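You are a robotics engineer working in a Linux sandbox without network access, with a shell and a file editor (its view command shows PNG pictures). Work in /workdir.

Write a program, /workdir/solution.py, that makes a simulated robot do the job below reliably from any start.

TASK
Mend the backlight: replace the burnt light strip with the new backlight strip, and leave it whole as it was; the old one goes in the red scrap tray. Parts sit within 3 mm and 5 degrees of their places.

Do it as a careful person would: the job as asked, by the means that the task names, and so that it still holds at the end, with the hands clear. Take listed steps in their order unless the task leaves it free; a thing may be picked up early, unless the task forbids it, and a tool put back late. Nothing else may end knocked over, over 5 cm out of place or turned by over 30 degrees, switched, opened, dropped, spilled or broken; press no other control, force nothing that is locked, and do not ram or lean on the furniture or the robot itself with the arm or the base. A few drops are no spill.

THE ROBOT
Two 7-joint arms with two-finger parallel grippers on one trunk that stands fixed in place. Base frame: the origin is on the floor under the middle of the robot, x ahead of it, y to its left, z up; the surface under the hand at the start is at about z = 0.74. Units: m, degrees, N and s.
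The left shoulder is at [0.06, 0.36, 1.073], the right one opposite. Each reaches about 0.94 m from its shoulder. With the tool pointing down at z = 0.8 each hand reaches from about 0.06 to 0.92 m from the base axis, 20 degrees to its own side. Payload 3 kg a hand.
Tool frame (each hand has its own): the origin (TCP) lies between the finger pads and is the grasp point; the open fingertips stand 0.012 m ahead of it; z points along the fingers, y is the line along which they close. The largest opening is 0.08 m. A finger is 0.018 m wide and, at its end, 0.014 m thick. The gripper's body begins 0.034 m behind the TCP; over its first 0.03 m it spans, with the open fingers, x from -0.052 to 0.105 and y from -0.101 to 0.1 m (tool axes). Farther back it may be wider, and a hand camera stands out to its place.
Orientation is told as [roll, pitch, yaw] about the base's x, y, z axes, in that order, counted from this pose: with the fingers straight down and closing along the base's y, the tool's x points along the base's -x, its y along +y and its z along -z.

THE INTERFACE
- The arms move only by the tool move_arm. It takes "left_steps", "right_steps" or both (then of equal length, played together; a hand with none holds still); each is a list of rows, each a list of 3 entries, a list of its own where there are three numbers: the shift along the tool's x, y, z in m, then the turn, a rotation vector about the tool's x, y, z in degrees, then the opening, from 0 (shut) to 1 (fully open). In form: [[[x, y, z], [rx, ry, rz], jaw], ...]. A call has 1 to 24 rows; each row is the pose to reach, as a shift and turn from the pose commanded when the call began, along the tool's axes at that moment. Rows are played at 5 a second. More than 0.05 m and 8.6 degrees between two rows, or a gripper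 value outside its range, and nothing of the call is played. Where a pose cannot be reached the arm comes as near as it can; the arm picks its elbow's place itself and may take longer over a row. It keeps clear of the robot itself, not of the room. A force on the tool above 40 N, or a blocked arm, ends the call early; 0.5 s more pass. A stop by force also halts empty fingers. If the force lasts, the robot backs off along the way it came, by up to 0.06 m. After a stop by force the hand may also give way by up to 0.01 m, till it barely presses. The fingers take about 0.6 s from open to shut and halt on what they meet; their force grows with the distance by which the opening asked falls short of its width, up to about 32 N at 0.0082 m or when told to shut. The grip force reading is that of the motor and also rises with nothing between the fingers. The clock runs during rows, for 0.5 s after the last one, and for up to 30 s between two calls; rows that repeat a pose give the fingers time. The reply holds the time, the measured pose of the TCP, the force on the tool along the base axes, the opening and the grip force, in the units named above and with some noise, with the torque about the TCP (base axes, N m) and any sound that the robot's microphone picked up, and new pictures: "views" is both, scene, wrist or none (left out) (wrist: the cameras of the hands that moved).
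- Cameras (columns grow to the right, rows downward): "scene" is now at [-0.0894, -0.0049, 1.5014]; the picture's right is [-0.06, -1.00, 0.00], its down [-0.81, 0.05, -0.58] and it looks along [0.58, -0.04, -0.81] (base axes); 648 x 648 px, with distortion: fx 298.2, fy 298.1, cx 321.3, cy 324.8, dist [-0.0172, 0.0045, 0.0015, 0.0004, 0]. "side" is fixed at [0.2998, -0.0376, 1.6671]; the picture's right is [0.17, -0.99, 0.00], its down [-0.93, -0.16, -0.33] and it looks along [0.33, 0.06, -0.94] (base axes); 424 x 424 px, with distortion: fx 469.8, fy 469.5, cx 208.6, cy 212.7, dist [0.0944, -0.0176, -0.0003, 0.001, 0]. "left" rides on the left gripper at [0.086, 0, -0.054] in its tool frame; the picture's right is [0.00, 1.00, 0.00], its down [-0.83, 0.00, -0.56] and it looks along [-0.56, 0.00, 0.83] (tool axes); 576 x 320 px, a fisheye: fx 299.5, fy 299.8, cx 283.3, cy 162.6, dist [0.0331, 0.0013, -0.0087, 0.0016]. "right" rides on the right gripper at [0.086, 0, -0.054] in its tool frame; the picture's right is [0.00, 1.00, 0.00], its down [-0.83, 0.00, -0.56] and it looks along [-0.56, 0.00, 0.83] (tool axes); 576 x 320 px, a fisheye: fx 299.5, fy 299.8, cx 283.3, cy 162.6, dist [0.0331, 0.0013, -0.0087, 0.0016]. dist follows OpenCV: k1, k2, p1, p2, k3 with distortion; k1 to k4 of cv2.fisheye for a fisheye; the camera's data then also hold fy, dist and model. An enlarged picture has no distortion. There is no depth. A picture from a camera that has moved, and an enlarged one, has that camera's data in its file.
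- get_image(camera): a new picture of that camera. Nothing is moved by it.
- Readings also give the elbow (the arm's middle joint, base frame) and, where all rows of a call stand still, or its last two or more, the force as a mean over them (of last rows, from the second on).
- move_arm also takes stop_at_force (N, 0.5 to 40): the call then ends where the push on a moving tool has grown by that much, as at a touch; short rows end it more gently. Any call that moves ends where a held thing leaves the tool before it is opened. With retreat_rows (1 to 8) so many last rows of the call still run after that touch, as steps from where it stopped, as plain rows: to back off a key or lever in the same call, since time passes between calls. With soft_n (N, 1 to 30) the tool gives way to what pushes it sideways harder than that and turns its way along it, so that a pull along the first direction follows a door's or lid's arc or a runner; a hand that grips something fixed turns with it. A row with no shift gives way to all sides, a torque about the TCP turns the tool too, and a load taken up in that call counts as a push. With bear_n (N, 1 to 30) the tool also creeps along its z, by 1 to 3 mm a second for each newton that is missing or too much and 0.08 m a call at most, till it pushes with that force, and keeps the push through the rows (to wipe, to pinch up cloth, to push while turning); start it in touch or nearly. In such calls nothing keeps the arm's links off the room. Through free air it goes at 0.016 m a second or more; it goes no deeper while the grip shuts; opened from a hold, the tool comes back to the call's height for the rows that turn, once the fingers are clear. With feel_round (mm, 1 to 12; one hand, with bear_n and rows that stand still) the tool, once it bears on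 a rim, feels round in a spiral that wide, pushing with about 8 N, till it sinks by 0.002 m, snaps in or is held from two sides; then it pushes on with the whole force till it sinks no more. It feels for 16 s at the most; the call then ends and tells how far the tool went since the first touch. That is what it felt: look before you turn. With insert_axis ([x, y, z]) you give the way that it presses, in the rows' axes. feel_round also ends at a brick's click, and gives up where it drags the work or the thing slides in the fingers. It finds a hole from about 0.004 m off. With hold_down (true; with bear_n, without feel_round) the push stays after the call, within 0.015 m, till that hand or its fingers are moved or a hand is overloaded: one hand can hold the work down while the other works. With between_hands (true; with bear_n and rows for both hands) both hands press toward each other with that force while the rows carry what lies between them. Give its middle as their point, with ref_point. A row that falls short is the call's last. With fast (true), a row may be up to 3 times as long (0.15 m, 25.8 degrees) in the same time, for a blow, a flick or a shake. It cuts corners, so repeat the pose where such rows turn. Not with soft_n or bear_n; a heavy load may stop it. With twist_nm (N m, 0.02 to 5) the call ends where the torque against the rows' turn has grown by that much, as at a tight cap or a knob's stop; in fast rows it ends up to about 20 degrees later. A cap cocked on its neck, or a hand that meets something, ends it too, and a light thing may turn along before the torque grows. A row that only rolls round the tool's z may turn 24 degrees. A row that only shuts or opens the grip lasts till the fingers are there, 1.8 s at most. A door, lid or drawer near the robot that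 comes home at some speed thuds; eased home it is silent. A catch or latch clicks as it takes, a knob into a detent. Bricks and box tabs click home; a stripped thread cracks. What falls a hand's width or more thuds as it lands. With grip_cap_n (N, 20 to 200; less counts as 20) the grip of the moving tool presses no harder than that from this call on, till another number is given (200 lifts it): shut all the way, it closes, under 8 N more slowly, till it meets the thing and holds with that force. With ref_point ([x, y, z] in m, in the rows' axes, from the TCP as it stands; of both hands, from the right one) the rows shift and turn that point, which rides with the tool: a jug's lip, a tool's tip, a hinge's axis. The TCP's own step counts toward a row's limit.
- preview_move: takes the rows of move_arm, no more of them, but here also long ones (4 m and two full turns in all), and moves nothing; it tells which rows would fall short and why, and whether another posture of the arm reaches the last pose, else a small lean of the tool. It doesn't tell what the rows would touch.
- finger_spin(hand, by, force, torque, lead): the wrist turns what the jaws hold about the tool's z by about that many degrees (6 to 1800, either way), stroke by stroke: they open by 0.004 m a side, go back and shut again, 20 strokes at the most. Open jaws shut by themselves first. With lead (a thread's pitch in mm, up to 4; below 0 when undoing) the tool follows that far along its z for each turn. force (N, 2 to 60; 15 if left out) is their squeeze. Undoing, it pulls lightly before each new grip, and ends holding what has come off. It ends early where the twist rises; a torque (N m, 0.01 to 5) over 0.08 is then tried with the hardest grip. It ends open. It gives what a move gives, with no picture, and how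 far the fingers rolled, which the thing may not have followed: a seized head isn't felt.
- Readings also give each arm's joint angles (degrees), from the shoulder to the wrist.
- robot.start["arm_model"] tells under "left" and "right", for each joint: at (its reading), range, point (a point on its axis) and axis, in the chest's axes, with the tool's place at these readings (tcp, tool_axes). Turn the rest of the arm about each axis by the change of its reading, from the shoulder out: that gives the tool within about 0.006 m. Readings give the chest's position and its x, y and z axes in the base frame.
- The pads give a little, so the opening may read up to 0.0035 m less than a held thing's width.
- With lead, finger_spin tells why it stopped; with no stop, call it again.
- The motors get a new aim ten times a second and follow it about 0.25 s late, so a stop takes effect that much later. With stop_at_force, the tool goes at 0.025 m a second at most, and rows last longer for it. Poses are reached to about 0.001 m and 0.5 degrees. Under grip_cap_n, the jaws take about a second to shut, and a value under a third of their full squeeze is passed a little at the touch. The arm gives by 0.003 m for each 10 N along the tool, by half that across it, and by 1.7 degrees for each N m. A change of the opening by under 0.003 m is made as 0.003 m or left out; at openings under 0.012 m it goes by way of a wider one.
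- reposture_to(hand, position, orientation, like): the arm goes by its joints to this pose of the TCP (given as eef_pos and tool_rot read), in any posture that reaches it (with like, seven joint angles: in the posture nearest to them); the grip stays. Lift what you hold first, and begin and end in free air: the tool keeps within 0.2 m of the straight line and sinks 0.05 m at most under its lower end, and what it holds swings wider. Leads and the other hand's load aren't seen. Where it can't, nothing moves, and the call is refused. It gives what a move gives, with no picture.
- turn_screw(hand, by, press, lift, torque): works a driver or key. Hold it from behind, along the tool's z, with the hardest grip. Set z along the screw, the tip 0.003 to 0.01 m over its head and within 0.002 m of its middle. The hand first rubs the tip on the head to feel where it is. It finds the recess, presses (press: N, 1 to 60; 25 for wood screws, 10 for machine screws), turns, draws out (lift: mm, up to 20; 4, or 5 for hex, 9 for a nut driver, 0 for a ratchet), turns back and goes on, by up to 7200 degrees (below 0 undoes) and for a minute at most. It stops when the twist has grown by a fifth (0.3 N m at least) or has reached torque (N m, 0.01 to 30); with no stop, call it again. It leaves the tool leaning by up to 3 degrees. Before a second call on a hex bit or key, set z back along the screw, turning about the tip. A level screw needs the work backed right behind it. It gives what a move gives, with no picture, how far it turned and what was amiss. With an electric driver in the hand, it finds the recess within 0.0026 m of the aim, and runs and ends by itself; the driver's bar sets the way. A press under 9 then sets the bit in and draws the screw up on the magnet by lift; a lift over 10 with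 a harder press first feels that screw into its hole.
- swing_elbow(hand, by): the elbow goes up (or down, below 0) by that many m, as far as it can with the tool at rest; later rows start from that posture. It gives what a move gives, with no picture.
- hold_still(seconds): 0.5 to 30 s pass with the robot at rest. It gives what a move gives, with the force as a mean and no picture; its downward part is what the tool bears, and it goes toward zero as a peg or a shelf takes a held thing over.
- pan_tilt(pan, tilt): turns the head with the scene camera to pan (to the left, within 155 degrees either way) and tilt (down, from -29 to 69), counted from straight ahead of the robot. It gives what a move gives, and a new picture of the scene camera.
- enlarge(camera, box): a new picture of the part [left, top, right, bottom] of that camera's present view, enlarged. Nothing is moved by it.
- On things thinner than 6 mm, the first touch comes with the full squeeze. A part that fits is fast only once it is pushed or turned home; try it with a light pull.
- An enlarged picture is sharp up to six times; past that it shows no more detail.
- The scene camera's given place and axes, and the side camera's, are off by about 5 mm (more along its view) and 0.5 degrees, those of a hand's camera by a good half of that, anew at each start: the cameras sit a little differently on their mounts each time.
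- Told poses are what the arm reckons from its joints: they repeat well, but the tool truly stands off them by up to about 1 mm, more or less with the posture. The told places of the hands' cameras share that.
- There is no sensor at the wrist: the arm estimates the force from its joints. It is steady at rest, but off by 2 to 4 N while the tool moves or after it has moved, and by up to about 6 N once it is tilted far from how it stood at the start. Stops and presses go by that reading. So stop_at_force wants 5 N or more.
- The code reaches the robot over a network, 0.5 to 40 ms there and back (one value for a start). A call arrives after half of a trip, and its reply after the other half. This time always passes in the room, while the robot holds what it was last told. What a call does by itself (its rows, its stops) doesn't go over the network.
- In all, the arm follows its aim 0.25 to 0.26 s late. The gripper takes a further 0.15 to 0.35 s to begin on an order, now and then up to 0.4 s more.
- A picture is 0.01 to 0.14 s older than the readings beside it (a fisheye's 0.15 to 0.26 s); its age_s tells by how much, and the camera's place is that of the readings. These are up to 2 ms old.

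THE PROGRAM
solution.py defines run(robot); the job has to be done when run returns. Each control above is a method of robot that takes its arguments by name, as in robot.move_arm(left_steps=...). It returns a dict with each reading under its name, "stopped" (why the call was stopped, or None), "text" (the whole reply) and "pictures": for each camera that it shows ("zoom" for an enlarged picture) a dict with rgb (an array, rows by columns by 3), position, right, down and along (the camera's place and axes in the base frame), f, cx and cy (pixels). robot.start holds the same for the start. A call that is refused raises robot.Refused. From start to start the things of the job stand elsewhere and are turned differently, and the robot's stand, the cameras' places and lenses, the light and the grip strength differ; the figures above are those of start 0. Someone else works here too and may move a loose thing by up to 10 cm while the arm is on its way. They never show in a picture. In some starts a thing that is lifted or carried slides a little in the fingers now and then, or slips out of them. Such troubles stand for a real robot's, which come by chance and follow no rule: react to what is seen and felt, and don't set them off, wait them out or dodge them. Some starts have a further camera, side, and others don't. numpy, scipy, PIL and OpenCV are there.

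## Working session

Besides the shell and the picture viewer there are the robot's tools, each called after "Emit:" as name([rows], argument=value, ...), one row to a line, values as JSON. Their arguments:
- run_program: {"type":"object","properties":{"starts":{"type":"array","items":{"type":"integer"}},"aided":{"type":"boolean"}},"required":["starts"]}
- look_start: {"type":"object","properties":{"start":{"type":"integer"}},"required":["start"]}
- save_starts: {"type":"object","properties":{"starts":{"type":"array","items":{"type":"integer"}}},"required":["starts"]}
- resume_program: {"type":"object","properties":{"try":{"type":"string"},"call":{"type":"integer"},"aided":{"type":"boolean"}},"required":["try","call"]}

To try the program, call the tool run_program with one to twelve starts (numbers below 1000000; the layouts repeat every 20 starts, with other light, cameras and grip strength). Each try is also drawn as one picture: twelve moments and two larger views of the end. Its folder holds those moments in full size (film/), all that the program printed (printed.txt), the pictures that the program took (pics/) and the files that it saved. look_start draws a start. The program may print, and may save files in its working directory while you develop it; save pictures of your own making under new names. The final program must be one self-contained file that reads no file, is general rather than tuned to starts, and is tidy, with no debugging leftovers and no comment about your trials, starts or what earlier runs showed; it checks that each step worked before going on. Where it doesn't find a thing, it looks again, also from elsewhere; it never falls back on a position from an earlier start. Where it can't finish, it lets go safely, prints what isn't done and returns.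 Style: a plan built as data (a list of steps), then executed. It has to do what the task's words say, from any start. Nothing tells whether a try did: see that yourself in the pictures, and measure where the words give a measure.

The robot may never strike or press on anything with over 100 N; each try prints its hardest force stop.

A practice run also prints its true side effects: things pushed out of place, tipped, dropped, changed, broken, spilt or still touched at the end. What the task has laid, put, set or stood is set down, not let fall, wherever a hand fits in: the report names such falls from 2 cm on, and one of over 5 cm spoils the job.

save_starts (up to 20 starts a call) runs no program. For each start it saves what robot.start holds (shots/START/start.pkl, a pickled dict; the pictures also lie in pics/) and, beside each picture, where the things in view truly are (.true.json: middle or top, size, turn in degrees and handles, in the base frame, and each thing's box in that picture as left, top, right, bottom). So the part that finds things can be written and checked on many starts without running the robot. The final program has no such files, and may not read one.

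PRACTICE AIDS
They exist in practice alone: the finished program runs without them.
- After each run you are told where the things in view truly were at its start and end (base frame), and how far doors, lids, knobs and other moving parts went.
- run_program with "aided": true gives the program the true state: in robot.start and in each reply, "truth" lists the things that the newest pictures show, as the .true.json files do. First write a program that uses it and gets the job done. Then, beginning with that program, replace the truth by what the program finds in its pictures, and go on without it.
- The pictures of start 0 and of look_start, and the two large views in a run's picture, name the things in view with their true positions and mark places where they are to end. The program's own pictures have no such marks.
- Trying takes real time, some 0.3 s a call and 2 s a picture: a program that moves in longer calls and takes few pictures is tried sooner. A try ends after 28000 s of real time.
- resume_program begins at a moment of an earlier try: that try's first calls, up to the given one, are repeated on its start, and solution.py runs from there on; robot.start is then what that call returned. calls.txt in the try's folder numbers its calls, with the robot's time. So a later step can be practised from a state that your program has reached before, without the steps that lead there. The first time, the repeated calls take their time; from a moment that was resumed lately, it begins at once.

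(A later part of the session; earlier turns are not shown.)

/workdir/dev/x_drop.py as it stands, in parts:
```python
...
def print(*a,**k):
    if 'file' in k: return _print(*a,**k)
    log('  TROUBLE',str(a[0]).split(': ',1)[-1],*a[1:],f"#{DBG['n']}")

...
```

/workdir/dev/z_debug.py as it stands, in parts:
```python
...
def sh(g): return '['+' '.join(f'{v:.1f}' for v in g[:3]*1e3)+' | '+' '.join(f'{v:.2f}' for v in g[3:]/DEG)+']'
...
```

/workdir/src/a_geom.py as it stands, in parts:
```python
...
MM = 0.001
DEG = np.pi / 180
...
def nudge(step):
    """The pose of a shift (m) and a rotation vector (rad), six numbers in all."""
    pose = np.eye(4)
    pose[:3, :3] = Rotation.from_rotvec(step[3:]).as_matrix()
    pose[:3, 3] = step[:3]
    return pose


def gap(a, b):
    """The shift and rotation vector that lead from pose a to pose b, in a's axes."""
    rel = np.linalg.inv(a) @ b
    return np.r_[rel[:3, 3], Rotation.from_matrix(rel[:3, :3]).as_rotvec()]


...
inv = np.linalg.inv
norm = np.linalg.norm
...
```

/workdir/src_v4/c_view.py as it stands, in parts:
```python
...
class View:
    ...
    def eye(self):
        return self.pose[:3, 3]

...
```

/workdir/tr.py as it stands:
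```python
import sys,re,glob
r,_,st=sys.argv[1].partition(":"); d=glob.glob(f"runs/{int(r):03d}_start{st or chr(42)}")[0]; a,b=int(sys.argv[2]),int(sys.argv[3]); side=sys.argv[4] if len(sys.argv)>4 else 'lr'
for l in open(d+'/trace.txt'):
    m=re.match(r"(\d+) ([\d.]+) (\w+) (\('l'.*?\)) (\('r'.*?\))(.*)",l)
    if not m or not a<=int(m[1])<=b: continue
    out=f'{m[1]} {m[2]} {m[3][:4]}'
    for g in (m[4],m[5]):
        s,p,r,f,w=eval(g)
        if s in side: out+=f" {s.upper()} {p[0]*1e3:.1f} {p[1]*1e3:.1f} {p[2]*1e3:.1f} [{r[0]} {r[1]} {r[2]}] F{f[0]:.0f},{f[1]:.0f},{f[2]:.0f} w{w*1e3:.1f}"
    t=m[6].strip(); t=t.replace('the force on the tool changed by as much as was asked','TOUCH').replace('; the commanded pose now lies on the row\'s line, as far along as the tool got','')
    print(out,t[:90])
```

```bash
cd /workdir && cat dev/t32.py dev/capset.py dev/z_debug.py dev/x_drop.py mkd.sh dev/ed.py; ls runs | tail; ls dev
```

```text
import sys,pickle; sys.path.insert(0,'/workdir/dev')
from fv import *
WAYS=circle(1000,0,count=48)[:,:2].T
def blue_patch(view, point):
    """The outline and the holes of the blue patch nearest to a point, as pixels."""
    window = view.project(point) + np.moveaxis(np.mgrid[-44:44:0.5, -44:44:0.5], 0, -1)[..., ::-1]
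    blueness = cv2.GaussianBlur(np.log(np.maximum(sample(view.rgb, window), 0) + 8) @ [-1, -1, 2], (0, 0), 1.5)
    ground, top = np.percentile(blueness, (50, 97))
    labels = cv2.connectedComponents(np.uint8(blueness > max((ground + top) / 2, top - 0.27)))[1]
    patches = [window[labels == label] for label in range(1, labels.max() + 1)]
    patches=[p for p in patches if len(p)>800]
    return min(patches,key=lambda p:norm(p.mean(0)-view.project(point))),top-ground
def traits(pixels):
    terms=np.fft.rfft(np.max(pixels@WAYS,0))/48
    return terms[0].real,2*np.array([terms[1].real,-terms[1].imag]),terms[2:9]/terms[0].real
H=CAP.hulls[0]-(0,0,0.0078)
if __name__=='__main__':
  S=pickle.load(open('/workdir/dev/caps.pkl','rb'))
  for i,d in enumerate(S):
    v=view_of(d); t=d['truth']; g=d['guess'][:3,3]+(0,0,0.007)
    px,con=blue_patch(v,g); size,mid,form=traits(px)
    res=[]
    c=least_squares(lambda c:np.r_[(r:=traits(v.project(H+c)))[0]-size,r[1]-mid],g,x_scale=1e-3).x
    for tilt in (0,90,132):
        best=min((norm(traits(v.project(apply(frame(*c,yaw,0,-tilt),H)))[2]-form),yaw) for yaw in (range(0,360,6) if tilt else [0]))
        res.append(best)
    top=norm(traits(v.project(H[16:]+c))[2]-form)
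    print(i,t['tilt'],int(t['yaw']),f'con {con:.2f} top {top:.3f}',' '.join(f'{e:.3f}@{y}' for e,y in res),np.round((c-t['centre'])*1e3).astype(int))
import sys,re,pickle; sys.path.insert(0,'/workdir/dev')
from fv import *
def build(runs):
    out=[]
    for run in runs:
        seen=set()
        for k,d in enumerate(fits(run)):
            g=d['group']
            if len(g)==1 and g[0][0]['patch'] and g[0][0]['patch'][0]==['blue'] and d['n'] not in seen and d['pose'][2,3]<0.748+0.2:
                seen.add(d['n']); ts=[t for t in d['truth'] if 'pin' in t['name']]
                t=min(ts,key=lambda t:norm(np.array(t['centre'][:2])-d['guess'][:2,3]))
                d=dict(d); d['truth']=t; d['run']=run; d['k']=k; out.append(d)
    return out
if __name__=='__main__':
    S=build([a for a in sys.argv[1:]]); pickle.dump(S,open('/workdir/dev/caps.pkl','wb')); print(len(S))
    ims=[]
    for i,d in enumerate(S):
        v=view_of(d); c=v.project(np.array(d['truth']['centre'])).astype(int)
        im=cv2.getRectSubPix(v.rgb,(56,56),(float(c[0]),float(c[1]))).astype(np.uint8); im=cv2.resize(im,None,fx=2.2,fy=2.2,interpolation=cv2.INTER_CUBIC)
        cv2.putText(im,f"{i} t{d['truth']['tilt']}"+'o'*bool(d['truth'].get('old')),(2,12),0,.4,(255,255,0),1); ims.append(im)
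    sheet(ims,12)


# ======================= practice instrumentation (not part of the final program) =======================
import pickle, re, traceback, functools
def log(*a):
    with open('log.txt','a') as f: print(*a,file=f)
def sh(g): return '['+' '.join(f'{v:.1f}' for v in g[:3]*1e3)+' | '+' '.join(f'{v:.2f}' for v in g[3:]/DEG)+']'
DBG={'n':0,'truth':[],'job':None,'seen':{},'fits':0,'spots':0}
TN={'right rim bar':'short','left rim bar':'short','near rim bar':'long','far rim bar':'long','diffuser':'diffuser','left support pin':'pin','right support pin':'pin','burnt strip':'burnt','new strip':'new back','pan':'backlight pan','tray':'red scrap'}
def true_of(name,pose):
    ts=[t for t in DBG['truth'] if TN.get(name,name) in t['name']]
    if not ts: return None
    return min(ts,key=lambda t:0 if pose is None else norm(np.array(t['centre'][:2])-pose[:2,3]))
def tr(name,pose):
    t=true_of(name,pose)
    if not t or t.get('old'): return ''
    return f"T({(t['centre'][0]-pose[0,3])*1e3:.0f},{(t['centre'][1]-pose[1,3])*1e3:.0f},{(t['foot_top_z'][0]-pose[2,3])*1e3:.0f} yaw {(t['yaw']-yaw_of(pose)+45)%90-45:.0f} tilt {t['tilt']})"
_call=Link.call
def call(self,control,**a):
    DBG['n']+=1
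    try: r=_call(self,control,**a)
    except self.robot.Refused as e: log('  REFUSED',control,a.get('hand'),a.get('position'),e); raise
    if r.get('truth'):
        names={t['name'] for t in r['truth']}
        DBG['truth']=r['truth']+[dict(t,old=True) for t in (DBG['truth'] or self.robot.start.get('truth') or []) if t['name'] not in names]
        for t in r['truth']:
            if any(k in t['name'] for k in ('pan','red scrap','leaflet','cloth')):
                v=np.array(t['centre']); o=DBG['seen'].get(t['name'])
                if o is not None and norm(v-o)>0.0065: log('  ## MOVED',t['name'],np.round((v-o)*1e3),t.get('yaw'))
                DBG['seen'][t['name']]=v
    ex=[l for l in r['text'].split('\n') if not l.startswith(('left_','right_','clock','chest','head ')) and 'joints allow' not in l and 'stops so far' not in l and 'picture' not in l]
    ex=' | '.join(ex)
    if ex and control in('move_arm','reposture_to','hold_still','swing_elbow') and ('heard' in ex or control!='hold_still' and 'as much as was asked' not in ex): log(f"  #{DBG['n']} t={r['clock']}",ex[:260])
    with open('trace.txt','a') as f:
        g=self.readings; print(DBG['n'],g['clock'],control,*[(s[0],g[s+'_eef_pos'],g[s+'_tool_rot'],g[s+'_wrist_force'],g[s+'_gripper_width']) for s in ('left','right')],ex[:400],g['left_elbow'],g['right_elbow'],file=f)
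    return r
Link.call=call
def vdump(view):
    if not hasattr(view,'png'): view.png=cv2.imencode('.png',view.rgb.astype(np.uint8))[1]
    return dict(n=DBG['n'],png=view.png,told=view.pose,pose=view.pose,focal=view.focal,centre=view.centre,model=view.model,dist=view.dist,fingers=[(dict(boxes=s.boxes),p) for s,p in view.fingers],truth=DBG['truth'])
_fit=fit
def fit(view,group,guess,spread,blockers):
    pose,s=_fit(view,group,guess,spread,blockers); DBG['last']=(gap(guess,pose),s,len(Edges(view,group,pose,blockers).points),pose); DBG['fits']+=1
    with open('fits.pkl','ab') as f: pickle.dump(dict(vdump(view),group=[(dict(s.__dict__),p) for s,p in group],guess=guess,spread=spread,blockers=[(dict(boxes=s.boxes),p) for s,p in blockers],result=pose,support=s),f)
    if group[0][0] is TRAY: log('  tray',lastfit('tray'))
    return pose,s
_spot=spot
def spot(view,shape,near,blockers,reach=0.15):
    pose,s=_spot(view,shape,near,blockers,reach)
    name=[n for n,x in (('pan',PAN),('pan',OPEN_PAN),('tray',TRAY),('strip',STRIP),('long',LONG_BAR),('short',SHORT_BAR),('pin',CAP),('diffuser',DIFFUSER)) if x is shape][0]
    with open('spots.pkl','ab') as f: pickle.dump(dict(vdump(view),shape=dict(shape.__dict__),near=near,reach=reach,blockers=[(dict(boxes=s.boxes,patch=s.patch),p) for s,p in blockers],result=pose,score=s),f)
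    log(f"  spot {name} #{DBG['n']} p{DBG['spots']} s={s:.2f} {sh(gap(near,pose))} {tr(name,pose)}"); DBG['spots']+=1
    return pose,s
def wrap(name,after=None,before=None):
    f=getattr(Job,name)
    @functools.wraps(f)
    def g(self,*a,**k):
        if before: before(self,*a)
        r=f(self,*a,**k)
        if after: after(self,r,*a)
        return r
    setattr(Job,name,g)
def lastfit(n): g,s,c,p=DBG['last']; return f"#{DBG['n']} f{DBG['fits']-1} {sh(g)} s={s:.2f}/{c} {tr(n,p)}"
wrap('fit_pan',lambda j,r,arm,*a:log('  pan',arm.side[0],lastfit('pan')))
wrap('fit_part',lambda j,r,p,*a:p.in_hand is None and log('  held' if p.in_hand is not None else '  part',lastfit(p.name),f'w={p.arm.width*1e3:.1f}'))
wrap('calibrate_camera',lambda j,r,arm:log('  fix',sh(gap(np.eye(4),arm.fix)),'pan',np.round(j.pan[:3,3],4)))
wrap('carry_out',before=lambda j,n,a,*s:log(f"== {a.__name__} {getattr(s[0],'name',getattr(s[0],'side','')) if s else ''} #{DBG['n']} t={j.link.readings['clock']}"))
wrap('let_go',before=lambda j,p,q:log(f"  let go z={(j.place_of(p)[2,3]-j.board)*1e3:.1f}"))
wrap('check_hold',lambda j,r,p:log('  hold',f"#{DBG['n']} f{DBG['fits']-2}",sh(gap(np.eye(4),p.grip@p.in_hand)),tr(p.name,j.place_of(p)),f'w={p.arm.width*1e3:.1f}','ASKEW'*bool(p.astray)))
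wrap('find_burnt_strip',lambda j,r:log('  ROW',j.row))
wrap('track_down',lambda j,r,p:log('  GUESSES',p.name,[(np.round((inv(j.bench)@g)[:3,3]*1e3).astype(int).tolist(),round(yaw_of(g))) for g in r]))
_yellow=yellowness
def yellowness(*a):
    y=_yellow(*a); log(f'    yellow {y:.2f}'); return y
_peck=Job.peck
def peck(self,part,goal):
    arm=part.arm; touch=arm.touch
    def t(*a,**k):
        r=touch(*a,**k); log('  touch',sh(gap(goal,self.place_of(part))),f'F={arm.push:.0f}'); return r
    arm.touch=t
    try: r=_peck(self,part,goal)
    finally: del arm.touch
    log('  home' if r else '  miss',sh(gap(goal,self.place_of(part))),f'F={arm.push:.0f}'); return r
Job.peck=peck
_swing=Arm.swing
def swing(self,goal):
    _swing(self,goal); DBG.setdefault('sw'+self.side,[]).append((self.pose-goal)[:3,3]*1e3)
Arm.swing=swing
_pull=Job.pull_off
def pull(self,part):
    arm=part.arm; h=self.other(arm); f0=arm.push; z0=arm.pose[2,3]; rec=[]; mv=arm.move
    def move(*a,**k):
        rec.append((round(f0-arm.push),round(h.push),round(float(arm.pose[2,3]-z0)*1e3,1))); return mv(*a,**k)
    arm.move=move
    try: _pull(self,part)
    finally: del arm.move; log('  PULL',part.name,'max',max([r[0] for r in rec]+[0]),'last',rec[-2:],'n',len(rec))
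Job.pull_off=pull
_print=print
def print(*a,**k):
    if 'file' not in k: log('  TROUBLE',str(a[0]).split(': ',1)[-1],*a[1:],f"#{DBG['n']}")
    _print(*a,**k)
_run=run
def run(robot):
    try: _run(robot); log('END',robot.hold_still(seconds=.5)['clock'],[(np.round(np.mean(DBG[k],0),2),np.round(np.std(DBG[k],0),2)) for k in ('swleft','swright') if k in DBG])
    except Exception: log('CRASH',traceback.format_exc()[-900:])
_td=Job.track_down
def track_down(self,part):
    try: return _td(self,part)
    finally:
        t=true_of(part.name,part.pose)
        if t: log('  TRUE',part.name,np.round(apply(inv(self.bench),[*t['centre'][:2],t['foot_top_z'][0]])*1e3).astype(int).tolist(),'h',round((t['foot_top_z'][1]-t['foot_top_z'][0])*1e3),'yaw',t['yaw'],'tilt',t['tilt'],'old'*bool(t.get('old')))
Job.track_down=track_down
wrap('drag',lambda j,r,p,q:log(f"  DRAG F={p.arm.push:.0f} to",np.round((inv(j.bench)@p.pose)[:3,3]*1e3).astype(int).tolist()))

_ends=ends_show
def ends_show(*a):
    r=_ends(*a)
    if not r: log('  TROUBLE ends do not show')
    return r

_mv=Arm.move; _gl=Arm.glide
def ev(*a):
    with open('moves.pkl','ab') as f: pickle.dump(a,f)
def mv(self,goal,speed=0.2,rest=0,bump=False,**o):
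    a=self.aim
    try: r=_mv(self,goal,speed,rest,bump,**o)
    except Trouble: ev(self.side,'lost',DBG['n'],a,self.aim,self.pose,speed,goal); raise
    ev(self.side,'move' if not r['stopped'] else 'touch' if 'stop_at_force' in o and 'the force on the tool' in r['stopped'] else 'lost',DBG['n'],a,self.aim,self.pose,speed,goal); return r
def gl(self,*a,**k):
    _gl(self,*a,**k); ev(self.side,'glide',DBG['n'],None,self.aim,self.pose,0,None)
Arm.move=mv; Arm.glide=gl
_sw2=Arm.swing
def sw2(self,goal):
    _sw2(self,goal); ev(self.side,'swing',DBG['n'],None,self.aim,self.pose,0,goal)
Arm.swing=sw2
_la=Link.lose_aims
def la(self):
    _la(self)
    for a in self.arms: ev(a.side,'reset',DBG['n'],None,a.aim,a.pose,0,None)
Link.lose_aims=la
wrap('feel_diffuser',lambda j,r,*a:log(f'  felt {(r-j.board)*1e3:.1f}'))
wrap('fit_toppled',lambda j,r,c,v,n:log(f"  LYING? #{DBG['n']} f{DBG['fits']-24}.. {r[0].leans} yaw {yaw_of(r[1]):.0f} s={r[2]:.2f}",tr(c.name,r[1]),(true_of(c.name,r[1]) or {}).get('yaw')))
wrap('stand_up',before=lambda j,c:log('  STAND UP',f"#{DBG['n']}"),after=lambda j,r,c:log('  STOOD'))

# experiment: let carried parts fall at random moments, go on after failed steps
ATTEMPTS=6
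DROP=dict(p=0.9,seed=2,only=('pin','diffuser'))
_take=Job.take_along
def take_along(self,part,at):
    was=part.astray and part.trail is not None and DBG.get('dropped') is part
    _take(self,part,at)
    if 'rng' not in DBG: DBG['rng']=np.random.default_rng([DROP['seed'],int(abs(sum(self.link.robot.start['pictures']['scene']['position']))*1e6)])
    rng=DBG['rng']; DBG['plan']=None
    if DBG.get('dropped') is not part and rng.random()<DROP['p'] and (not DROP['only'] or any(k in part.name for k in DROP['only'])):
        DBG['plan']=[part,rng.choice(['up','across','down'],p=[.3,.4,.3]),rng.uniform(0.15,1)]
Job.take_along=take_along
_bring=Job.bring
def bring(self,part,pose,speed=0.1):
    arm=part.arm; goal=pose@inv(part.in_hand); d=(goal-arm.aim)[:3,3]; pl=DBG.get('plan')
    phase='across' if norm(d[:2])>0.03 else 'up' if d[2]>0.005 else 'down' if d[2]<-0.004 else None
    if not pl or pl[0] is not part or pl[1]!=phase: return _bring(self,part,pose,speed)
    DBG['plan']=None; DBG['dropped']=part
    way=gap(arm.aim,goal); count=int(np.ceil(max(norm(way[:3])*5/speed,norm(way[3:])/(8*DEG)))); k=int(np.ceil(count*pl[2]))
    arm.origin=arm.aim
    rows=[[(way[:3]*min(i/count,1)).tolist(),(way[3:]*min(i/count,1)/DEG).tolist(),0 if i<k else (part.kind.width+.008)/.08] for i in range(1,k+3)]
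    self.link.call('move_arm',**{arm.side+'_steps':rows[-24:] if len(rows)<=24 else rows[:21]+[r[:2]+[rows[-1][2]] for r in rows[21:24]]})
    self.link.call('move_arm',**{arm.side+'_steps':[[[0,0,0],[0,0,0],0]]*2})
    self.link.lose_aims()
    log('  DROP',part.name,phase,f'{pl[2]:.2f}',np.round((inv(self.bench)@self.place_of(part))[:3,3]*1e3).astype(int).tolist(),round(yaw_of(self.place_of(part))),f"#{DBG['n']}")
    raise Trouble('dropped')
Job.bring=bring
_co=Job.carry_out
def carry_out(self,name,action,*a):
    DBG['dropped']=None
    if not _co(self,name,action,*a):
        log('  GAVE UP',name); DBG['plan']=None
        DBG['gave']=DBG.get('gave',0)+1
        if DBG['gave']>1 or any(k in name for k in ('take off','find the','calib','let go')): return False
        _co(self,'let go',self.give_up)
    return True
Job.carry_out=carry_out

def print(*a,**k):
    if 'file' in k: return _print(*a,**k)
    log('  TROUBLE',str(a[0]).split(': ',1)[-1],*a[1:],f"#{DBG['n']}")

_plan=Job.plan
Job.plan=lambda self:_plan(self)[:DROP.get('upto',-5)]
#!/bin/bash
cat /workdir/src/*.py /workdir/dev/z_debug.py "$@" > /workdir/solution.py; python -m pyflakes /workdir/solution.py 2>/dev/null; python -c "import sys; sys.path.insert(0,'/workdir'); import solution"
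def sub(f,a,b):
    f='/workdir/src/'+f; s=open(f).read(); assert s.count(a)==1,(f,a[:60],s.count(a)); open(f,'w').write(s.replace(a,b))
def between(f,a,b,new):
    """replace from the start of a up to (not including) b"""
    f='/workdir/src/'+f; s=open(f).read(); assert s.count(a)==1,(f,a,s.count(a)); i=s.index(a); j=s.index(b,i+1); open(f,'w').write(s[:i]+new+s[j:])
029_start30
030_start1
031_start0
031_start13
031_start17
031_start19
031_start2
031_start6
031_start7
031_start9
caps.pkl
capset.py
e70.py
ed.py
fv.py
geo1.py
hv.py
mkx.py
sv.py
t1.py
t10.py
t11.py
t12.py
t13.py
t14.py
t15.py
t16.py
t17.py
t18.py
t19.py
t2.py
t20.py
t21.py
t22.py
t23.py
t24.py
t3.py
t30.py
t31.py
t32.py
t4.py
t5.py
t6.py
t7.py
t8.py
t9.py
t9b.py
x_drop.py
x_flat.py
x_probe.py
x_reach.py
z_debug.py
```

```bash
cd /workdir && cat dev/fv.py | head -40; ls -la runs/031_start0; cat > dev/t33.py <<'E'
import sys,pickle,glob; sys.path.insert(0,'/workdir/dev')
from fv import *
def load(p):
    out=[]
    with open(p,'rb') as f:
        while True:
            try: out.append(pickle.load(f))
            except EOFError: return out
def adj(T):
    R,t=T[:3,:3],T[:3,3]; A=np.zeros((6,6)); A[:3,:3]=A[3:,3:]=R; A[:3,3:]=np.cross(np.eye(3),t)@R
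    return A
RUNS=[load(p) for p in sorted(glob.glob('/workdir/runs/031_*/moves.pkl'))]
def replay(rp=.4,rz=.4,rr=.25,ry=.25,qp=.05,qr=.02,qm=0.0,sw=0.1,tp=.5,tr_=.05,rs=1,verbose=False):
    R=np.diag(np.array([rp*MM,rp*MM,rz*MM,rr*DEG,rr*DEG,ry*DEG])**2)
    errs=[];olds=[];info=[]
    for evs in RUNS:
      for side in ('left','right'):
        A=None;last=None
        for s,kind,n,a0,a1,pose,speed,goal in evs:
            if s!=side: continue
            if A is None: A=a0 if a0 is not None else a1; P=R*rs
            if kind in('move','touch'):
                D=inv(a0)@a1; A=A@D; J=adj(inv(D)); L=norm(D[:3,3])
                P=J@P@J.T+np.diag(np.array([qp*MM]*3+[qr*DEG]*3)**2)+np.diag([qm*MM*L/0.3]*3+[0]*3)**2
                if kind=='touch': P=P+np.diag(np.array([tp*MM*.3,tp*MM*.3,tp*MM*2]+[tr_*DEG]*3)**2)
                last=(a1,L,speed)
            elif kind in('lost','reset'): A=pose; P=R*rs; last=None
            elif kind=='swing': A=goal; P=R*sw; last=None
            elif kind=='glide':
                e=gap(A,pose)
                if last: errs.append(e); olds.append(gap(last[0],pose)); info.append((last[1],last[2],n))
                K=P@inv(P+R); A=A@nudge(K@e); P=P-K@P
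    return np.array(errs),np.array(olds),np.array(info)
def rep(e,info):
    m=(info[:,0]<0.06)&(info[:,1]<0.06)
    f=lambda v:' '.join(f'{x:.2f}' for x in np.r_[v[:3]*1e3,v[3:]/DEG])
    xy=norm(e[m,:2],axis=1)*1e3
    return f"all {f(e.std(0))} | slow {f(e[m].std(0))} xy p50 {np.percentile(xy,50):.2f} p90 {np.percentile(xy,90):.2f} p99 {np.percentile(xy,99):.2f} max {xy.max():.2f}"
if __name__=='__main__':
    e,o,i=replay(); print(len(e)); print('old',rep(o,i)); print('new',rep(e,i))
    for k,vs in dict(rp=(.2,.8),rr=(.1,.5),ry=(.1,.5),qp=(0,.02,.15,.3),qr=(0,.005,.05),qm=(.3,1),sw=(0.001,.01,1),tp=(0,.2,1.5),tr_=(0,.2),rs=(4,)).items():
        for v in vs: print(k,v,rep(replay(**{k:v})[0],i))
E
python dev/t33.py
```

```text
"""fv.py run f1 f2 ... : overlay of logged fits"""
import sys,glob,pickle,numpy as np,cv2
sys.path.insert(0,'/workdir/dev')
G={}
exec(''.join(open(f).read() for f in sorted(glob.glob('/workdir/src/*.py'))),G); globals().update(G)
def rundir(run):
    r,_,st=str(run).partition(':'); return glob.glob(f'/workdir/runs/{int(r):03d}_start{st or chr(42)}')[0]
def fits(run):
    out=[]
    with open(rundir(run)+'/fits.pkl','rb') as f:
        while True:
            try: out.append(pickle.load(f))
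            except EOFError: return out
def view_of(d):
    v=View.__new__(View); v.rgb=cv2.imdecode(d['png'],1).astype(np.float32)
    v.fingers=[(Shape(**s),p) for s,p in d.get('fingers',[])]
    for k in('told','pose','focal','centre','model','dist'): setattr(v,k,d[k])
    return v
def group_of(d): return [(Shape(**s),p) for s,p in d['group']]
def blockers_of(d): return [(Shape(**s),p) for s,p in d['blockers']]
def overlay(v,items,box=None,scale=2,gain=1.0):
    im=np.clip(255*(v.rgb/255)**(1/gain),0,255).astype(np.uint8)
    if box is None: box=(0,0,im.shape[1],im.shape[0])
    im=cv2.resize(im[box[1]:box[3],box[0]:box[2]],None,fx=scale,fy=scale,interpolation=cv2.INTER_CUBIC)
    for group,pose,bl in items:
        e=Edges(v,group,pose,bl); px=e.runs[:,4].copy(); e.match(1.5); ok=(e.weights>0.4)&(abs(e.misses(pose))<1)
        for p,o in zip(px,ok):
            q=((p-box[:2]+.5)*scale-.5)*16
            cv2.circle(im,(int(q[0]),int(q[1])),24,(0,255,0) if o else (255,0,0),-1,cv2.LINE_AA,4)
    return im
def sheet(ims,cols):
    h=max(i.shape[0] for i in ims); w=max(i.shape[1] for i in ims); rows=-(-len(ims)//cols)
    S=np.zeros((rows*h,cols*w,3),np.uint8)
    for k,i in enumerate(ims): S[k//cols*h:k//cols*h+i.shape[0],k%cols*w:k%cols*w+i.shape[1]]=i
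    cv2.imwrite('/workdir/v/a.png',S[...,::-1])
def sh(g): return '['+' '.join(f'{v:.1f}' for v in g[:3]*1e3)+' | '+' '.join(f'{v:.2f}' for v in g[3:]/DEG)+']'
if __name__=='__main__':
    F=fits(sys.argv[1]); ims=[]; box=None; scale=1.2; cols=2; gain=1
    for a in sys.argv[2:]:
        if '=' in a: exec(a); continue
total 92620
drwxr-xr-x  4 agent agent     4096 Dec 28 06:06 .
drwxr-xr-x 82 agent agent     4096 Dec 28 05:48 ..
-rw-r--r--  1 agent agent    10887 Jan  1  1970 calls.txt
drwxr-xr-x  2 agent agent     4096 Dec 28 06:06 film
-rw-r--r--  1 agent agent  1079459 Jan  1  1970 film.png
-rw-r--r--  1 agent agent 78034981 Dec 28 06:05 fits.pkl
-rw-r--r--  1 agent agent    13947 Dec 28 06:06 log.txt
-rw-r--r--  1 agent agent   379738 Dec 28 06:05 moves.pkl
drwxr-xr-x  2 agent agent     4096 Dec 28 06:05 pics
-rw-r--r--  1 agent agent        0 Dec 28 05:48 printed.txt
-rw-r--r--  1 agent agent    76077 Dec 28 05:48 solution.py
-rw-r--r--  1 agent agent 15084757 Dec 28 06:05 spots.pkl
-rw-r--r--  1 agent agent   118350 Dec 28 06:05 trace.txt
1722
old all 0.49 0.62 0.52 0.24 0.17 0.17 | slow 0.42 0.84 0.54 0.33 0.15 0.16 xy p50 0.41 p90 0.82 p99 2.56 max 12.95
new all 0.51 0.62 0.50 0.26 0.18 0.17 | slow 0.41 0.82 0.51 0.34 0.15 0.16 xy p50 0.41 p90 0.79 p99 2.03 max 12.94
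rp 0.2 all 0.56 0.55 0.51 0.25 0.19 0.17 | slow 0.41 0.78 0.52 0.33 0.15 0.16 xy p50 0.42 p90 0.77 p99 1.16 max 12.95
rp 0.8 all 0.50 0.76 0.50 0.27 0.18 0.17 | slow 0.45 0.99 0.51 0.35 0.15 0.16 xy p50 0.40 p90 0.82 p99 4.83 max 12.95
rr 0.1 all 0.47 0.61 0.50 0.21 0.16 0.17 | slow 0.40 0.80 0.51 0.30 0.14 0.16 xy p50 0.41 p90 0.76 p99 1.97 max 12.95
rr 0.5 all 0.56 0.63 0.51 0.30 0.21 0.18 | slow 0.41 0.83 0.51 0.39 0.16 0.18 xy p50 0.42 p90 0.79 p99 2.12 max 12.94
ry 0.1 all 0.51 0.63 0.50 0.27 0.18 0.17 | slow 0.41 0.82 0.51 0.35 0.15 0.15 xy p50 0.41 p90 0.79 p99 2.04 max 12.94
ry 0.5 all 0.51 0.62 0.50 0.26 0.19 0.18 | slow 0.41 0.82 0.51 0.34 0.15 0.17 xy p50 0.41 p90 0.80 p99 2.04 max 12.94
qp 0 all 0.51 0.67 0.50 0.27 0.19 0.17 | slow 0.42 0.88 0.51 0.35 0.15 0.16 xy p50 0.40 p90 0.81 p99 3.38 max 12.93
qp 0.02 all 0.51 0.66 0.50 0.26 0.19 0.17 | slow 0.42 0.86 0.51 0.35 0.15 0.16 xy p50 0.40 p90 0.80 p99 3.08 max 12.93
qp 0.15 all 0.53 0.55 0.51 0.25 0.18 0.17 | slow 0.40 0.77 0.52 0.34 0.15 0.16 xy p50 0.42 p90 0.78 p99 1.13 max 12.98
qp 0.3 all 0.56 0.55 0.51 0.25 0.18 0.17 | slow 0.42 0.78 0.53 0.34 0.15 0.16 xy p50 0.44 p90 0.83 p99 1.25 max 13.00
qr 0 all 0.54 0.64 0.51 0.30 0.20 0.18 | slow 0.42 0.85 0.52 0.40 0.16 0.20 xy p50 0.41 p90 0.80 p99 2.40 max 12.95
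qr 0.005 all 0.53 0.64 0.51 0.30 0.20 0.18 | slow 0.42 0.84 0.52 0.40 0.16 0.19 xy p50 0.41 p90 0.81 p99 2.34 max 12.95
qr 0.05 all 0.48 0.59 0.50 0.22 0.17 0.17 | slow 0.40 0.78 0.51 0.31 0.14 0.15 xy p50 0.41 p90 0.76 p99 1.57 max 12.95
qm 0.3 all 0.51 0.59 0.51 0.26 0.18 0.17 | slow 0.40 0.78 0.51 0.35 0.15 0.16 xy p50 0.40 p90 0.78 p99 1.35 max 12.94
qm 1 all 0.53 0.60 0.52 0.27 0.19 0.17 | slow 0.42 0.77 0.52 0.35 0.15 0.16 xy p50 0.42 p90 0.81 p99 1.22 max 12.94
sw 0.001 all 0.51 0.62 0.51 0.26 0.19 0.17 | slow 0.41 0.82 0.52 0.35 0.15 0.16 xy p50 0.41 p90 0.82 p99 2.03 max 12.94
sw 0.01 all 0.51 0.62 0.51 0.26 0.19 0.17 | slow 0.41 0.82 0.52 0.34 0.15 0.16 xy p50 0.41 p90 0.81 p99 2.03 max 12.94
sw 1 all 0.51 0.62 0.50 0.26 0.18 0.17 | slow 0.41 0.82 0.51 0.34 0.14 0.16 xy p50 0.41 p90 0.81 p99 2.03 max 12.94
tp 0 all 0.51 0.67 0.53 0.27 0.19 0.17 | slow 0.42 0.86 0.53 0.35 0.15 0.16 xy p50 0.41 p90 0.78 p99 2.91 max 12.94
tp 0.2 all 0.51 0.66 0.50 0.27 0.19 0.17 | slow 0.42 0.85 0.51 0.35 0.15 0.16 xy p50 0.40 p90 0.79 p99 2.74 max 12.93
tp 1.5 all 0.54 0.54 0.51 0.25 0.18 0.17 | slow 0.40 0.78 0.52 0.33 0.14 0.16 xy p50 0.42 p90 0.77 p99 1.32 max 12.98
tr_ 0 all 0.52 0.62 0.51 0.28 0.19 0.18 | slow 0.41 0.82 0.51 0.36 0.15 0.17 xy p50 0.41 p90 0.79 p99 1.98 max 12.94
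tr_ 0.2 all 0.48 0.62 0.51 0.23 0.17 0.17 | slow 0.41 0.81 0.51 0.32 0.14 0.15 xy p50 0.41 p90 0.79 p99 2.14 max 12.96
rs 4 all 0.51 0.62 0.50 0.26 0.18 0.17 | slow 0.41 0.82 0.51 0.34 0.15 0.16 xy p50 0.42 p90 0.80 p99 2.03 max 12.94
```

```bash
cd /workdir && cat > dev/t34.py <<'E'
from t33 import *
names=sorted(glob.glob('/workdir/runs/031_*'))
e,o,i=replay(qp=.15,qr=.05,rr=.15)
k=np.where(norm(e[:,:2],axis=1)>0.0014)[0]
for j in k: print(j,int(i[j,2]),f'L={i[j,0]*1e3:.0f} v={i[j,1]}',sh(e[j]),sh(o[j]))
E
cd dev && python t34.py
```

```text
52 80 L=261 v=0.1 [0.7 -1.4 0.3 | -0.22 0.00 -0.27] [0.7 -1.6 0.3 | -0.31 -0.08 -0.31]
159 455 L=30 v=0.05 [-2.3 -12.8 -5.4 | 4.97 -0.50 -0.93] [-2.4 -12.7 -5.4 | 5.01 -0.48 -0.89]
160 456 L=26 v=0.2 [-1.4 -4.6 0.1 | 2.77 -0.30 -0.84] [-2.0 -7.2 -3.3 | 3.76 -0.36 -0.66]
161 457 L=202 v=0.2 [4.0 -0.9 1.7 | -0.28 -2.09 0.48] [4.8 -0.9 0.0 | -0.37 -3.10 1.09]
162 460 L=210 v=0.2 [-1.1 -3.9 -1.0 | 1.15 -0.14 0.03] [-0.7 -5.6 -3.4 | 2.50 -0.29 0.41]
163 461 L=2 v=0.2 [-0.0 -2.3 -0.1 | 1.09 -0.10 0.02] [-0.0 -5.0 -2.5 | 2.50 -0.29 0.41]
219 264 L=292 v=0.2 [1.5 1.1 -0.3 | -0.00 0.00 -0.10] [1.5 1.1 -0.3 | -0.00 0.00 -0.10]
308 92 L=139 v=0.2 [1.1 1.0 -0.1 | 0.07 0.17 0.13] [1.0 1.3 -0.3 | 0.10 0.10 0.22]
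349 306 L=215 v=0.2 [1.4 -0.4 0.3 | 0.00 -0.00 0.07] [1.4 -0.4 0.3 | 0.00 -0.00 0.07]
487 177 L=78 v=0.2 [1.5 0.0 0.2 | -0.19 0.15 0.04] [1.5 0.0 0.2 | -0.19 0.15 0.04]
597 89 L=328 v=0.2 [-1.5 -0.9 -0.5 | -0.19 0.19 0.22] [-1.2 -0.6 0.6 | -0.10 0.10 0.24]
615 247 L=166 v=0.2 [-0.6 -1.4 0.2 | 0.27 0.06 -0.03] [-0.5 -1.6 0.4 | 0.30 0.10 0.01]
681 186 L=188 v=0.2 [-1.5 0.4 0.3 | -0.08 0.37 0.03] [-1.4 0.4 0.6 | -0.00 0.40 0.01]
713 311 L=1 v=0.2 [1.0 -1.1 -0.2 | 0.01 -0.06 0.02] [0.6 -1.0 -0.0 | 0.00 0.00 -0.00]
839 625 L=146 v=0.2 [-1.5 -0.5 0.4 | -0.02 -0.09 0.06] [-1.3 -0.4 0.4 | 0.00 -0.10 0.04]
858 731 L=47 v=0.1 [-2.7 -2.2 3.7 | 0.60 -0.10 0.30] [-2.7 -2.2 3.7 | 0.60 -0.10 0.30]
859 732 L=2 v=0.2 [-1.3 -1.0 1.9 | 0.34 -0.12 0.15] [-1.4 -1.0 2.0 | 0.30 -0.05 0.15]
1051 428 L=307 v=0.2 [-0.9 -1.4 -0.6 | -0.25 0.28 -0.08] [-0.6 -1.1 -0.1 | -0.20 0.20 -0.06]
1105 220 L=24 v=0.05 [1.2 0.8 2.3 | -0.00 0.50 0.10] [1.2 0.8 2.3 | -0.00 0.50 0.10]
1224 634 L=565 v=0.2 [-1.7 -1.6 -0.9 | -0.10 -0.20 0.28] [-1.7 -1.6 -0.9 | -0.10 -0.20 0.28]
1290 46 L=258 v=0.2 [-1.4 -0.2 -1.1 | -0.13 -0.05 0.22] [-1.5 -0.0 -1.2 | -0.10 -0.00 0.20]
1296 103 L=259 v=0.2 [0.8 -1.3 -1.2 | -0.10 0.10 0.13] [0.8 -1.3 -1.2 | -0.10 0.10 0.13]
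1307 172 L=270 v=0.2 [-1.9 0.4 -1.2 | -0.08 0.29 0.28] [-1.3 0.4 -0.1 | -0.10 0.20 0.26]
1379 316 L=46 v=0.1 [-3.2 -0.9 3.9 | -0.00 -0.30 0.10] [-3.2 -0.9 3.9 | -0.00 -0.30 0.10]
1474 27 L=259 v=0.2 [-1.4 -1.1 -0.1 | -0.12 0.13 0.03] [-1.4 -1.2 -0.3 | -0.10 0.20 -0.01]
1475 53 L=259 v=0.2 [1.3 0.8 -0.4 | 0.00 0.10 -0.30] [1.3 0.8 -0.4 | 0.00 0.10 -0.30]
1486 120 L=327 v=0.2 [-1.4 -1.1 -0.0 | 0.06 -0.18 -0.12] [-1.5 -0.8 0.5 | 0.10 -0.20 -0.12]
1580 528 L=201 v=0.2 [-0.8 -1.1 -0.0 | -0.31 0.07 0.25] [-0.4 -1.4 0.2 | -0.30 -0.00 0.20]
```

```bash
cd /workdir && cat > dev/t34.py <<'E'
from t33 import *
def rep2(e,i,o):
    ok=norm(o[:,:3],axis=1)<0.0025
    after=np.r_[False,i[:-1,0]>0.15]&(i[:,0]<0.09)&ok
    slow=(i[:,0]<0.06)&(i[:,1]<0.06)&ok
    out=''
    for m in (after,slow):
        xy=norm(e[m,:2],axis=1)*1e3
        out+=f" n={m.sum()} rms {np.sqrt(np.mean(xy**2)):.3f} p90 {np.percentile(xy,90):.2f} p99 {np.percentile(xy,99):.2f} rot {np.round(e[m,3:].std(0)/DEG,3)} |"
    return out
base=dict(qp=.1,qr=.05,rr=.15,ry=.15)
e,o,i=replay(**base); print('old',rep2(o,i,o)); print('new',rep2(e,i,o))
for k,vs in dict(rp=(.25,.6),rr=(.1,.3),ry=(.1,.3),qp=(0,.05,.2),qr=(0.01,.025,.1),qm=(.3,1),sw=(0.001,1),tp=(0,1.5),tr_=(0,.2),rs=(4,)).items():
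    for v in vs: print(k,v,rep2(replay(**{**base,k:v})[0],i,o))
E
cd dev && python t34.py
```

```text
old  n=236 rms 0.593 p90 0.95 p99 1.34 rot [0.13  0.159 0.149] | n=330 rms 0.523 p90 0.79 p99 1.13 rot [0.139 0.138 0.148] |
new  n=236 rms 0.556 p90 0.86 p99 1.28 rot [0.124 0.151 0.142] | n=330 rms 0.491 p90 0.74 p99 1.07 rot [0.126 0.129 0.133] |
rp 0.25  n=236 rms 0.564 p90 0.86 p99 1.28 rot [0.126 0.151 0.142] | n=330 rms 0.509 p90 0.75 p99 1.12 rot [0.126 0.129 0.133] |
rp 0.6  n=236 rms 0.557 p90 0.84 p99 1.24 rot [0.124 0.151 0.143] | n=330 rms 0.488 p90 0.75 p99 1.02 rot [0.126 0.129 0.134] |
rr 0.1  n=236 rms 0.560 p90 0.87 p99 1.26 rot [0.12  0.15  0.142] | n=330 rms 0.492 p90 0.74 p99 1.06 rot [0.122 0.127 0.134] |
rr 0.3  n=236 rms 0.556 p90 0.85 p99 1.31 rot [0.134 0.154 0.142] | n=330 rms 0.491 p90 0.75 p99 1.07 rot [0.136 0.134 0.133] |
ry 0.1  n=236 rms 0.558 p90 0.86 p99 1.25 rot [0.125 0.151 0.144] | n=330 rms 0.492 p90 0.75 p99 1.07 rot [0.127 0.129 0.132] |
ry 0.3  n=236 rms 0.559 p90 0.86 p99 1.33 rot [0.124 0.151 0.146] | n=330 rms 0.493 p90 0.75 p99 1.08 rot [0.124 0.129 0.141] |
qp 0  n=236 rms 0.556 p90 0.86 p99 1.24 rot [0.124 0.151 0.142] | n=330 rms 0.494 p90 0.75 p99 1.05 rot [0.126 0.129 0.133] |
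qp 0.05  n=236 rms 0.555 p90 0.86 p99 1.25 rot [0.124 0.151 0.142] | n=330 rms 0.488 p90 0.75 p99 1.03 rot [0.126 0.129 0.133] |
qp 0.2  n=236 rms 0.562 p90 0.86 p99 1.22 rot [0.124 0.151 0.142] | n=330 rms 0.510 p90 0.77 p99 1.12 rot [0.126 0.129 0.133] |
qr 0.01  n=236 rms 0.554 p90 0.85 p99 1.27 rot [0.129 0.156 0.147] | n=330 rms 0.491 p90 0.75 p99 1.05 rot [0.142 0.136 0.15 ] |
qr 0.025  n=236 rms 0.553 p90 0.84 p99 1.27 rot [0.128 0.153 0.144] | n=330 rms 0.489 p90 0.75 p99 1.04 rot [0.131 0.132 0.138] |
qr 0.1  n=236 rms 0.565 p90 0.86 p99 1.29 rot [0.119 0.148 0.144] | n=330 rms 0.497 p90 0.75 p99 1.06 rot [0.121 0.126 0.132] |
qm 0.3  n=236 rms 0.561 p90 0.87 p99 1.19 rot [0.124 0.151 0.143] | n=330 rms 0.497 p90 0.76 p99 1.09 rot [0.126 0.129 0.133] |
qm 1  n=236 rms 0.593 p90 0.97 p99 1.28 rot [0.123 0.152 0.144] | n=330 rms 0.520 p90 0.78 p99 1.16 rot [0.125 0.129 0.134] |
sw 0.001  n=236 rms 0.557 p90 0.86 p99 1.28 rot [0.125 0.152 0.143] | n=330 rms 0.492 p90 0.74 p99 1.07 rot [0.126 0.13  0.134] |
sw 1  n=236 rms 0.557 p90 0.86 p99 1.28 rot [0.124 0.149 0.142] | n=330 rms 0.493 p90 0.74 p99 1.07 rot [0.125 0.126 0.132] |
tp 0  n=236 rms 0.555 p90 0.86 p99 1.27 rot [0.124 0.151 0.142] | n=330 rms 0.487 p90 0.74 p99 1.07 rot [0.126 0.129 0.133] |
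tp 1.5  n=236 rms 0.558 p90 0.86 p99 1.30 rot [0.124 0.151 0.142] | n=330 rms 0.497 p90 0.74 p99 1.07 rot [0.126 0.129 0.133] |
tr_ 0  n=236 rms 0.556 p90 0.86 p99 1.28 rot [0.124 0.151 0.142] | n=330 rms 0.491 p90 0.74 p99 1.07 rot [0.126 0.129 0.133] |
tr_ 0.2  n=236 rms 0.556 p90 0.86 p99 1.27 rot [0.124 0.151 0.142] | n=330 rms 0.491 p90 0.75 p99 1.07 rot [0.126 0.129 0.134] |
rs 4  n=236 rms 0.559 p90 0.86 p99 1.27 rot [0.123 0.151 0.142] | n=330 rms 0.493 p90 0.74 p99 1.07 rot [0.126 0.129 0.133] |
```

```bash
cd /workdir && cat > dev/t35.py <<'E'
from t33 import *
rows=[]
for evs in RUNS:
  for side in ('left','right'):
    prev=None
    for s,kind,n,a0,a1,pose,speed,goal in evs:
        if s!=side or kind=='glide': continue
        if kind in('move','touch'):
            d=(a1-a0)[:3,3]
            down=d[2]<-0.003 and norm(d[:2])<0.004 and norm(gap(a0,a1)[3:])<1*DEG
            if down and prev is not None: rows.append([kind=='touch',speed,d[2],*d[:2],*(pose-prev)[:2,3],*(prev-a0)[:2,3],*(pose-goal)[:2,3]])
            prev=pose if down else None
        else: prev=None
R=np.array(rows); print(len(R))
for name,m in (('moves',R[:,0]==0),('touch',R[:,0]==1),('short',R[:,2]>-0.008),('long',R[:,2]<-0.008)):
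    r=R[m]; ok=norm(r[:,5:7],axis=1)<0.003; r=r[ok]
    for ax in (0,1):
        X=np.c_[r[:,3+ax],r[:,7+ax]]*1e3; y=r[:,5+ax]*1e3
        c=np.linalg.lstsq(X,y,rcond=None)[0]
        print(name,len(r),'xy'[ax],'cmd sd %.2f off sd %.2f'%tuple(X.std(0)),'coef',np.round(c,2),'resid %.2f'%(y-X@c).std(),'err to goal %.2f'%(r[:,9+ax].std()*1e3),'mean %.2f'%(r[:,9+ax].mean()*1e3))
E
cd dev && python t35.py; cd ..; python lg.py 29 17 22 | cut -c1-2500
```

```text
427
moves 219 x cmd sd 0.06 off sd 0.49 coef [3.94 0.1 ] resid 0.35 err to goal 0.50 mean 0.11
moves 219 y cmd sd 0.05 off sd 0.37 coef [ 1.99 -0.49] resid 0.34 err to goal 0.37 mean 0.01
touch 208 x cmd sd 0.03 off sd 0.40 coef [ 1.64 -0.32] resid 0.37 err to goal 0.44 mean 0.20
touch 208 y cmd sd 0.02 off sd 0.32 coef [ 4.73 -0.51] resid 0.35 err to goal 0.38 mean -0.03
short 106 x cmd sd 0.02 off sd 0.45 coef [ 8.32 -0.15] resid 0.35 err to goal 0.48 mean 0.17
short 106 y cmd sd 0.01 off sd 0.33 coef [ 5.88 -0.47] resid 0.32 err to goal 0.36 mean -0.02
long 321 x cmd sd 0.05 off sd 0.44 coef [-0.25 -0.44] resid 0.36 err to goal 0.47 mean 0.15
long 321 y cmd sd 0.04 off sd 0.35 coef [ 1.87 -0.55] resid 0.36 err to goal 0.38 mean -0.01
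##### runs/029_start17
 | surve  | calib r | calib l | find_  | -rrb | -lrb | -nrb | -frb <#191 40Nl> | -d | find_  <ROW 0 > | -lsp | -rsp | scrap bs | +ns t-0.2 | +rsp t0.8 | +lsp t4.0 | +d t1.3 | +frb <pan is not where it was. #469 > <pan is not where it was. #497 > <pan is not where it was. #525 > <pan is not where it was. #559 > <pan cannot be measured. #588 > <pan cannot be measured. #609 > <pan cannot be measured. #630 > <pan cannot be measured. #651 > | give_  <Not done: put in ; put in ; put in ; put in ; look backlight over #654 #654> END 870.9 
##### runs/029_start22
 | surve  | calib r | calib l | find_  | -rrb | -lrb | -nrb | -frb <#211 40Nr> | -d | find_  <ROW 0 > | -lsp | -rsp | scrap bs | +ns t0.2 | +rsp t2.4 | +lsp t3.9 | +d t1.8 | +frb <pan is not where it was. #475 > <pan cannot be measured. #504 > <pan is not where it was. #530 > <pan cannot be measured. #559 > <pan cannot be measured. #580 > <pan cannot be measured. #601 > <pan cannot be measured. #622 > <pan cannot be measured. #643 > | give_  <Not done: put in ; put in ; put in ; put in ; look backlight over #646 #646> END 855.2 
```

```bash
cd /workdir && python tr.py 31:0 444 463 r | cut -c1-220; sed -n 444,460p runs/031_start0/calls.txt
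```

```text
444 651.5 move R 686.3 -471.9 795.2 [0.2 41.8 89.5] F-1,2,-0 w23.5 [0.2841, 0.466, 1.285] [0.3309, -0.413, 1.248]
445 652.6 move R 685.6 -471.4 773.4 [0.2 41.8 89.5] F1,2,-0 w23.5 [0.2841, 0.466, 1.285] [0.3389, -0.413, 1.2349]
446 654.9 move R 686.3 -470.9 764.6 [0.1 41.8 89.5] F-1,2,1 w23.5 stopped in row 8 (right hand): TOUCH [0.2841, 0.466, 1.285] [0.3421, -0.4151, 1.2291]
447 655.6 move R 686.1 -470.9 765.6 [0.1 41.8 89.5] F-2,1,0 w23.5 [0.2841, 0.466, 1.285] [0.3412, -0.4149, 1.2289]
448 656.9 move R 686.0 -470.9 765.6 [0.1 41.8 89.5] F-2,1,0 w11.5 [0.2841, 0.466, 1.285] [0.3412, -0.4149, 1.2289]
449 658.2 move R 685.9 -471.3 795.1 [0.1 41.8 89.5] F-1,4,-1 w11.5 [0.2841, 0.466, 1.285] [0.33, -0.414, 1.248]
450 660.3 move R 685.6 -470.9 795.4 [-0.2 -21.9 89.5] F0,-0,-1 w11.5 [0.2841, 0.466, 1.285] [0.27, -0.5718, 1.206]
451 661.5 move R 685.8 -470.9 773.4 [-0.1 -21.8 89.6] F-1,-2,-1 w11.5 [0.284, 0.4658, 1.2861] [0.2769, -0.5721, 1.1931]
452 664.1 move R 700.0 -468.8 775.8 [-4.6 -22.7 90.5] F1,1,-1 w11.5 stopped in row 8 (right hand): TOUCH [0.285, 0.4659, 1.2849] [0.276, -0.575, 1.19]
453 664.9 move R 701.3 -470.7 781.7 [-5.4 -22.4 90.5] F-1,1,-1 w11.5 [0.2841, 0.4659, 1.2852] [0.2752, -0.575, 1.192]
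454 666.2 move R 701.3 -470.7 781.9 [-5.4 -22.5 90.5] F-1,1,-1 w23.5 [0.284, 0.466, 1.286] [0.2752, -0.575, 1.192]
455 667.5 move R 698.6 -471.1 812.7 [-5.4 -22.4 90.5] F-0,-1,-1 w23.5 [0.284, 0.4659, 1.2849] [0.264, -0.5741, 1.2119]
456 668.2 move R 696.2 -470.7 838.6 [-5.4 -22.4 90.5] F-1,0,-3 w23.5 [0.2839, 0.466, 1.2859] [0.256, -0.5709, 1.228]
457 671.1 move R 631.1 -471.7 1029.6 [0.4 -3.1 -1.6] F-0,0,-1 w23.5 [0.2839, 0.466, 1.2859] [0.171, -0.411, 1.376]
458 672.2 hold R 631.1 -471.2 1029.8 [0.4 -3.1 -1.3] F-2,1,-0 w23.5 [0.2839, 0.466, 1.2859] [0.171, -0.411, 1.376]
459 672.2 get_ R 631.1 -471.2 1029.8 [0.4 -3.1 -1.3] F-2,1,-0 w23.5 taken [0.2839, 0.466, 1.2859] [0.171, -0.411, 1.376]
460 677.6 move R 704.1 -425.7 838.0 [-2.5 -0.3 89.1] F-1,1,-0 w23.5 [0.2839, 0.466, 1.2859] [0.288, -0.5051, 1.2571]
461 678.3 move R 703.5 -426.4 835.7 [-2.5 -0.3 89.1] F-1,1,-1 w23.5 [0.2839, 0.466, 1.2859] [0.288, -0.5061, 1.2558]
462 679.4 hold R 703.5 -426.5 835.8 [-2.5 -0.3 89.1] F-1,0,-1 w23.5 [0.2839, 0.466, 1.2859] [0.288, -0.5051, 1.2559]
463 679.4 get_ R 703.5 -426.5 835.8 [-2.5 -0.3 89.1] F-1,0,-1 w23.5 taken [0.2839, 0.466, 1.2859] [0.288, -0.5051, 1.2559]
444 651.5 s move_arm
445 652.6 s move_arm
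446 654.9 s move_arm
447 655.6 s move_arm
448 656.9 s move_arm
449 658.2 s move_arm
450 660.3 s move_arm
451 661.5 s move_arm
452 664.1 s move_arm
453 664.9 s move_arm
454 666.2 s move_arm
455 667.5 s move_arm
456 668.2 s move_arm
457 671.1 s move_arm
458 672.2 s hold_still
459 672.2 s get_image
460 677.6 s move_arm
```

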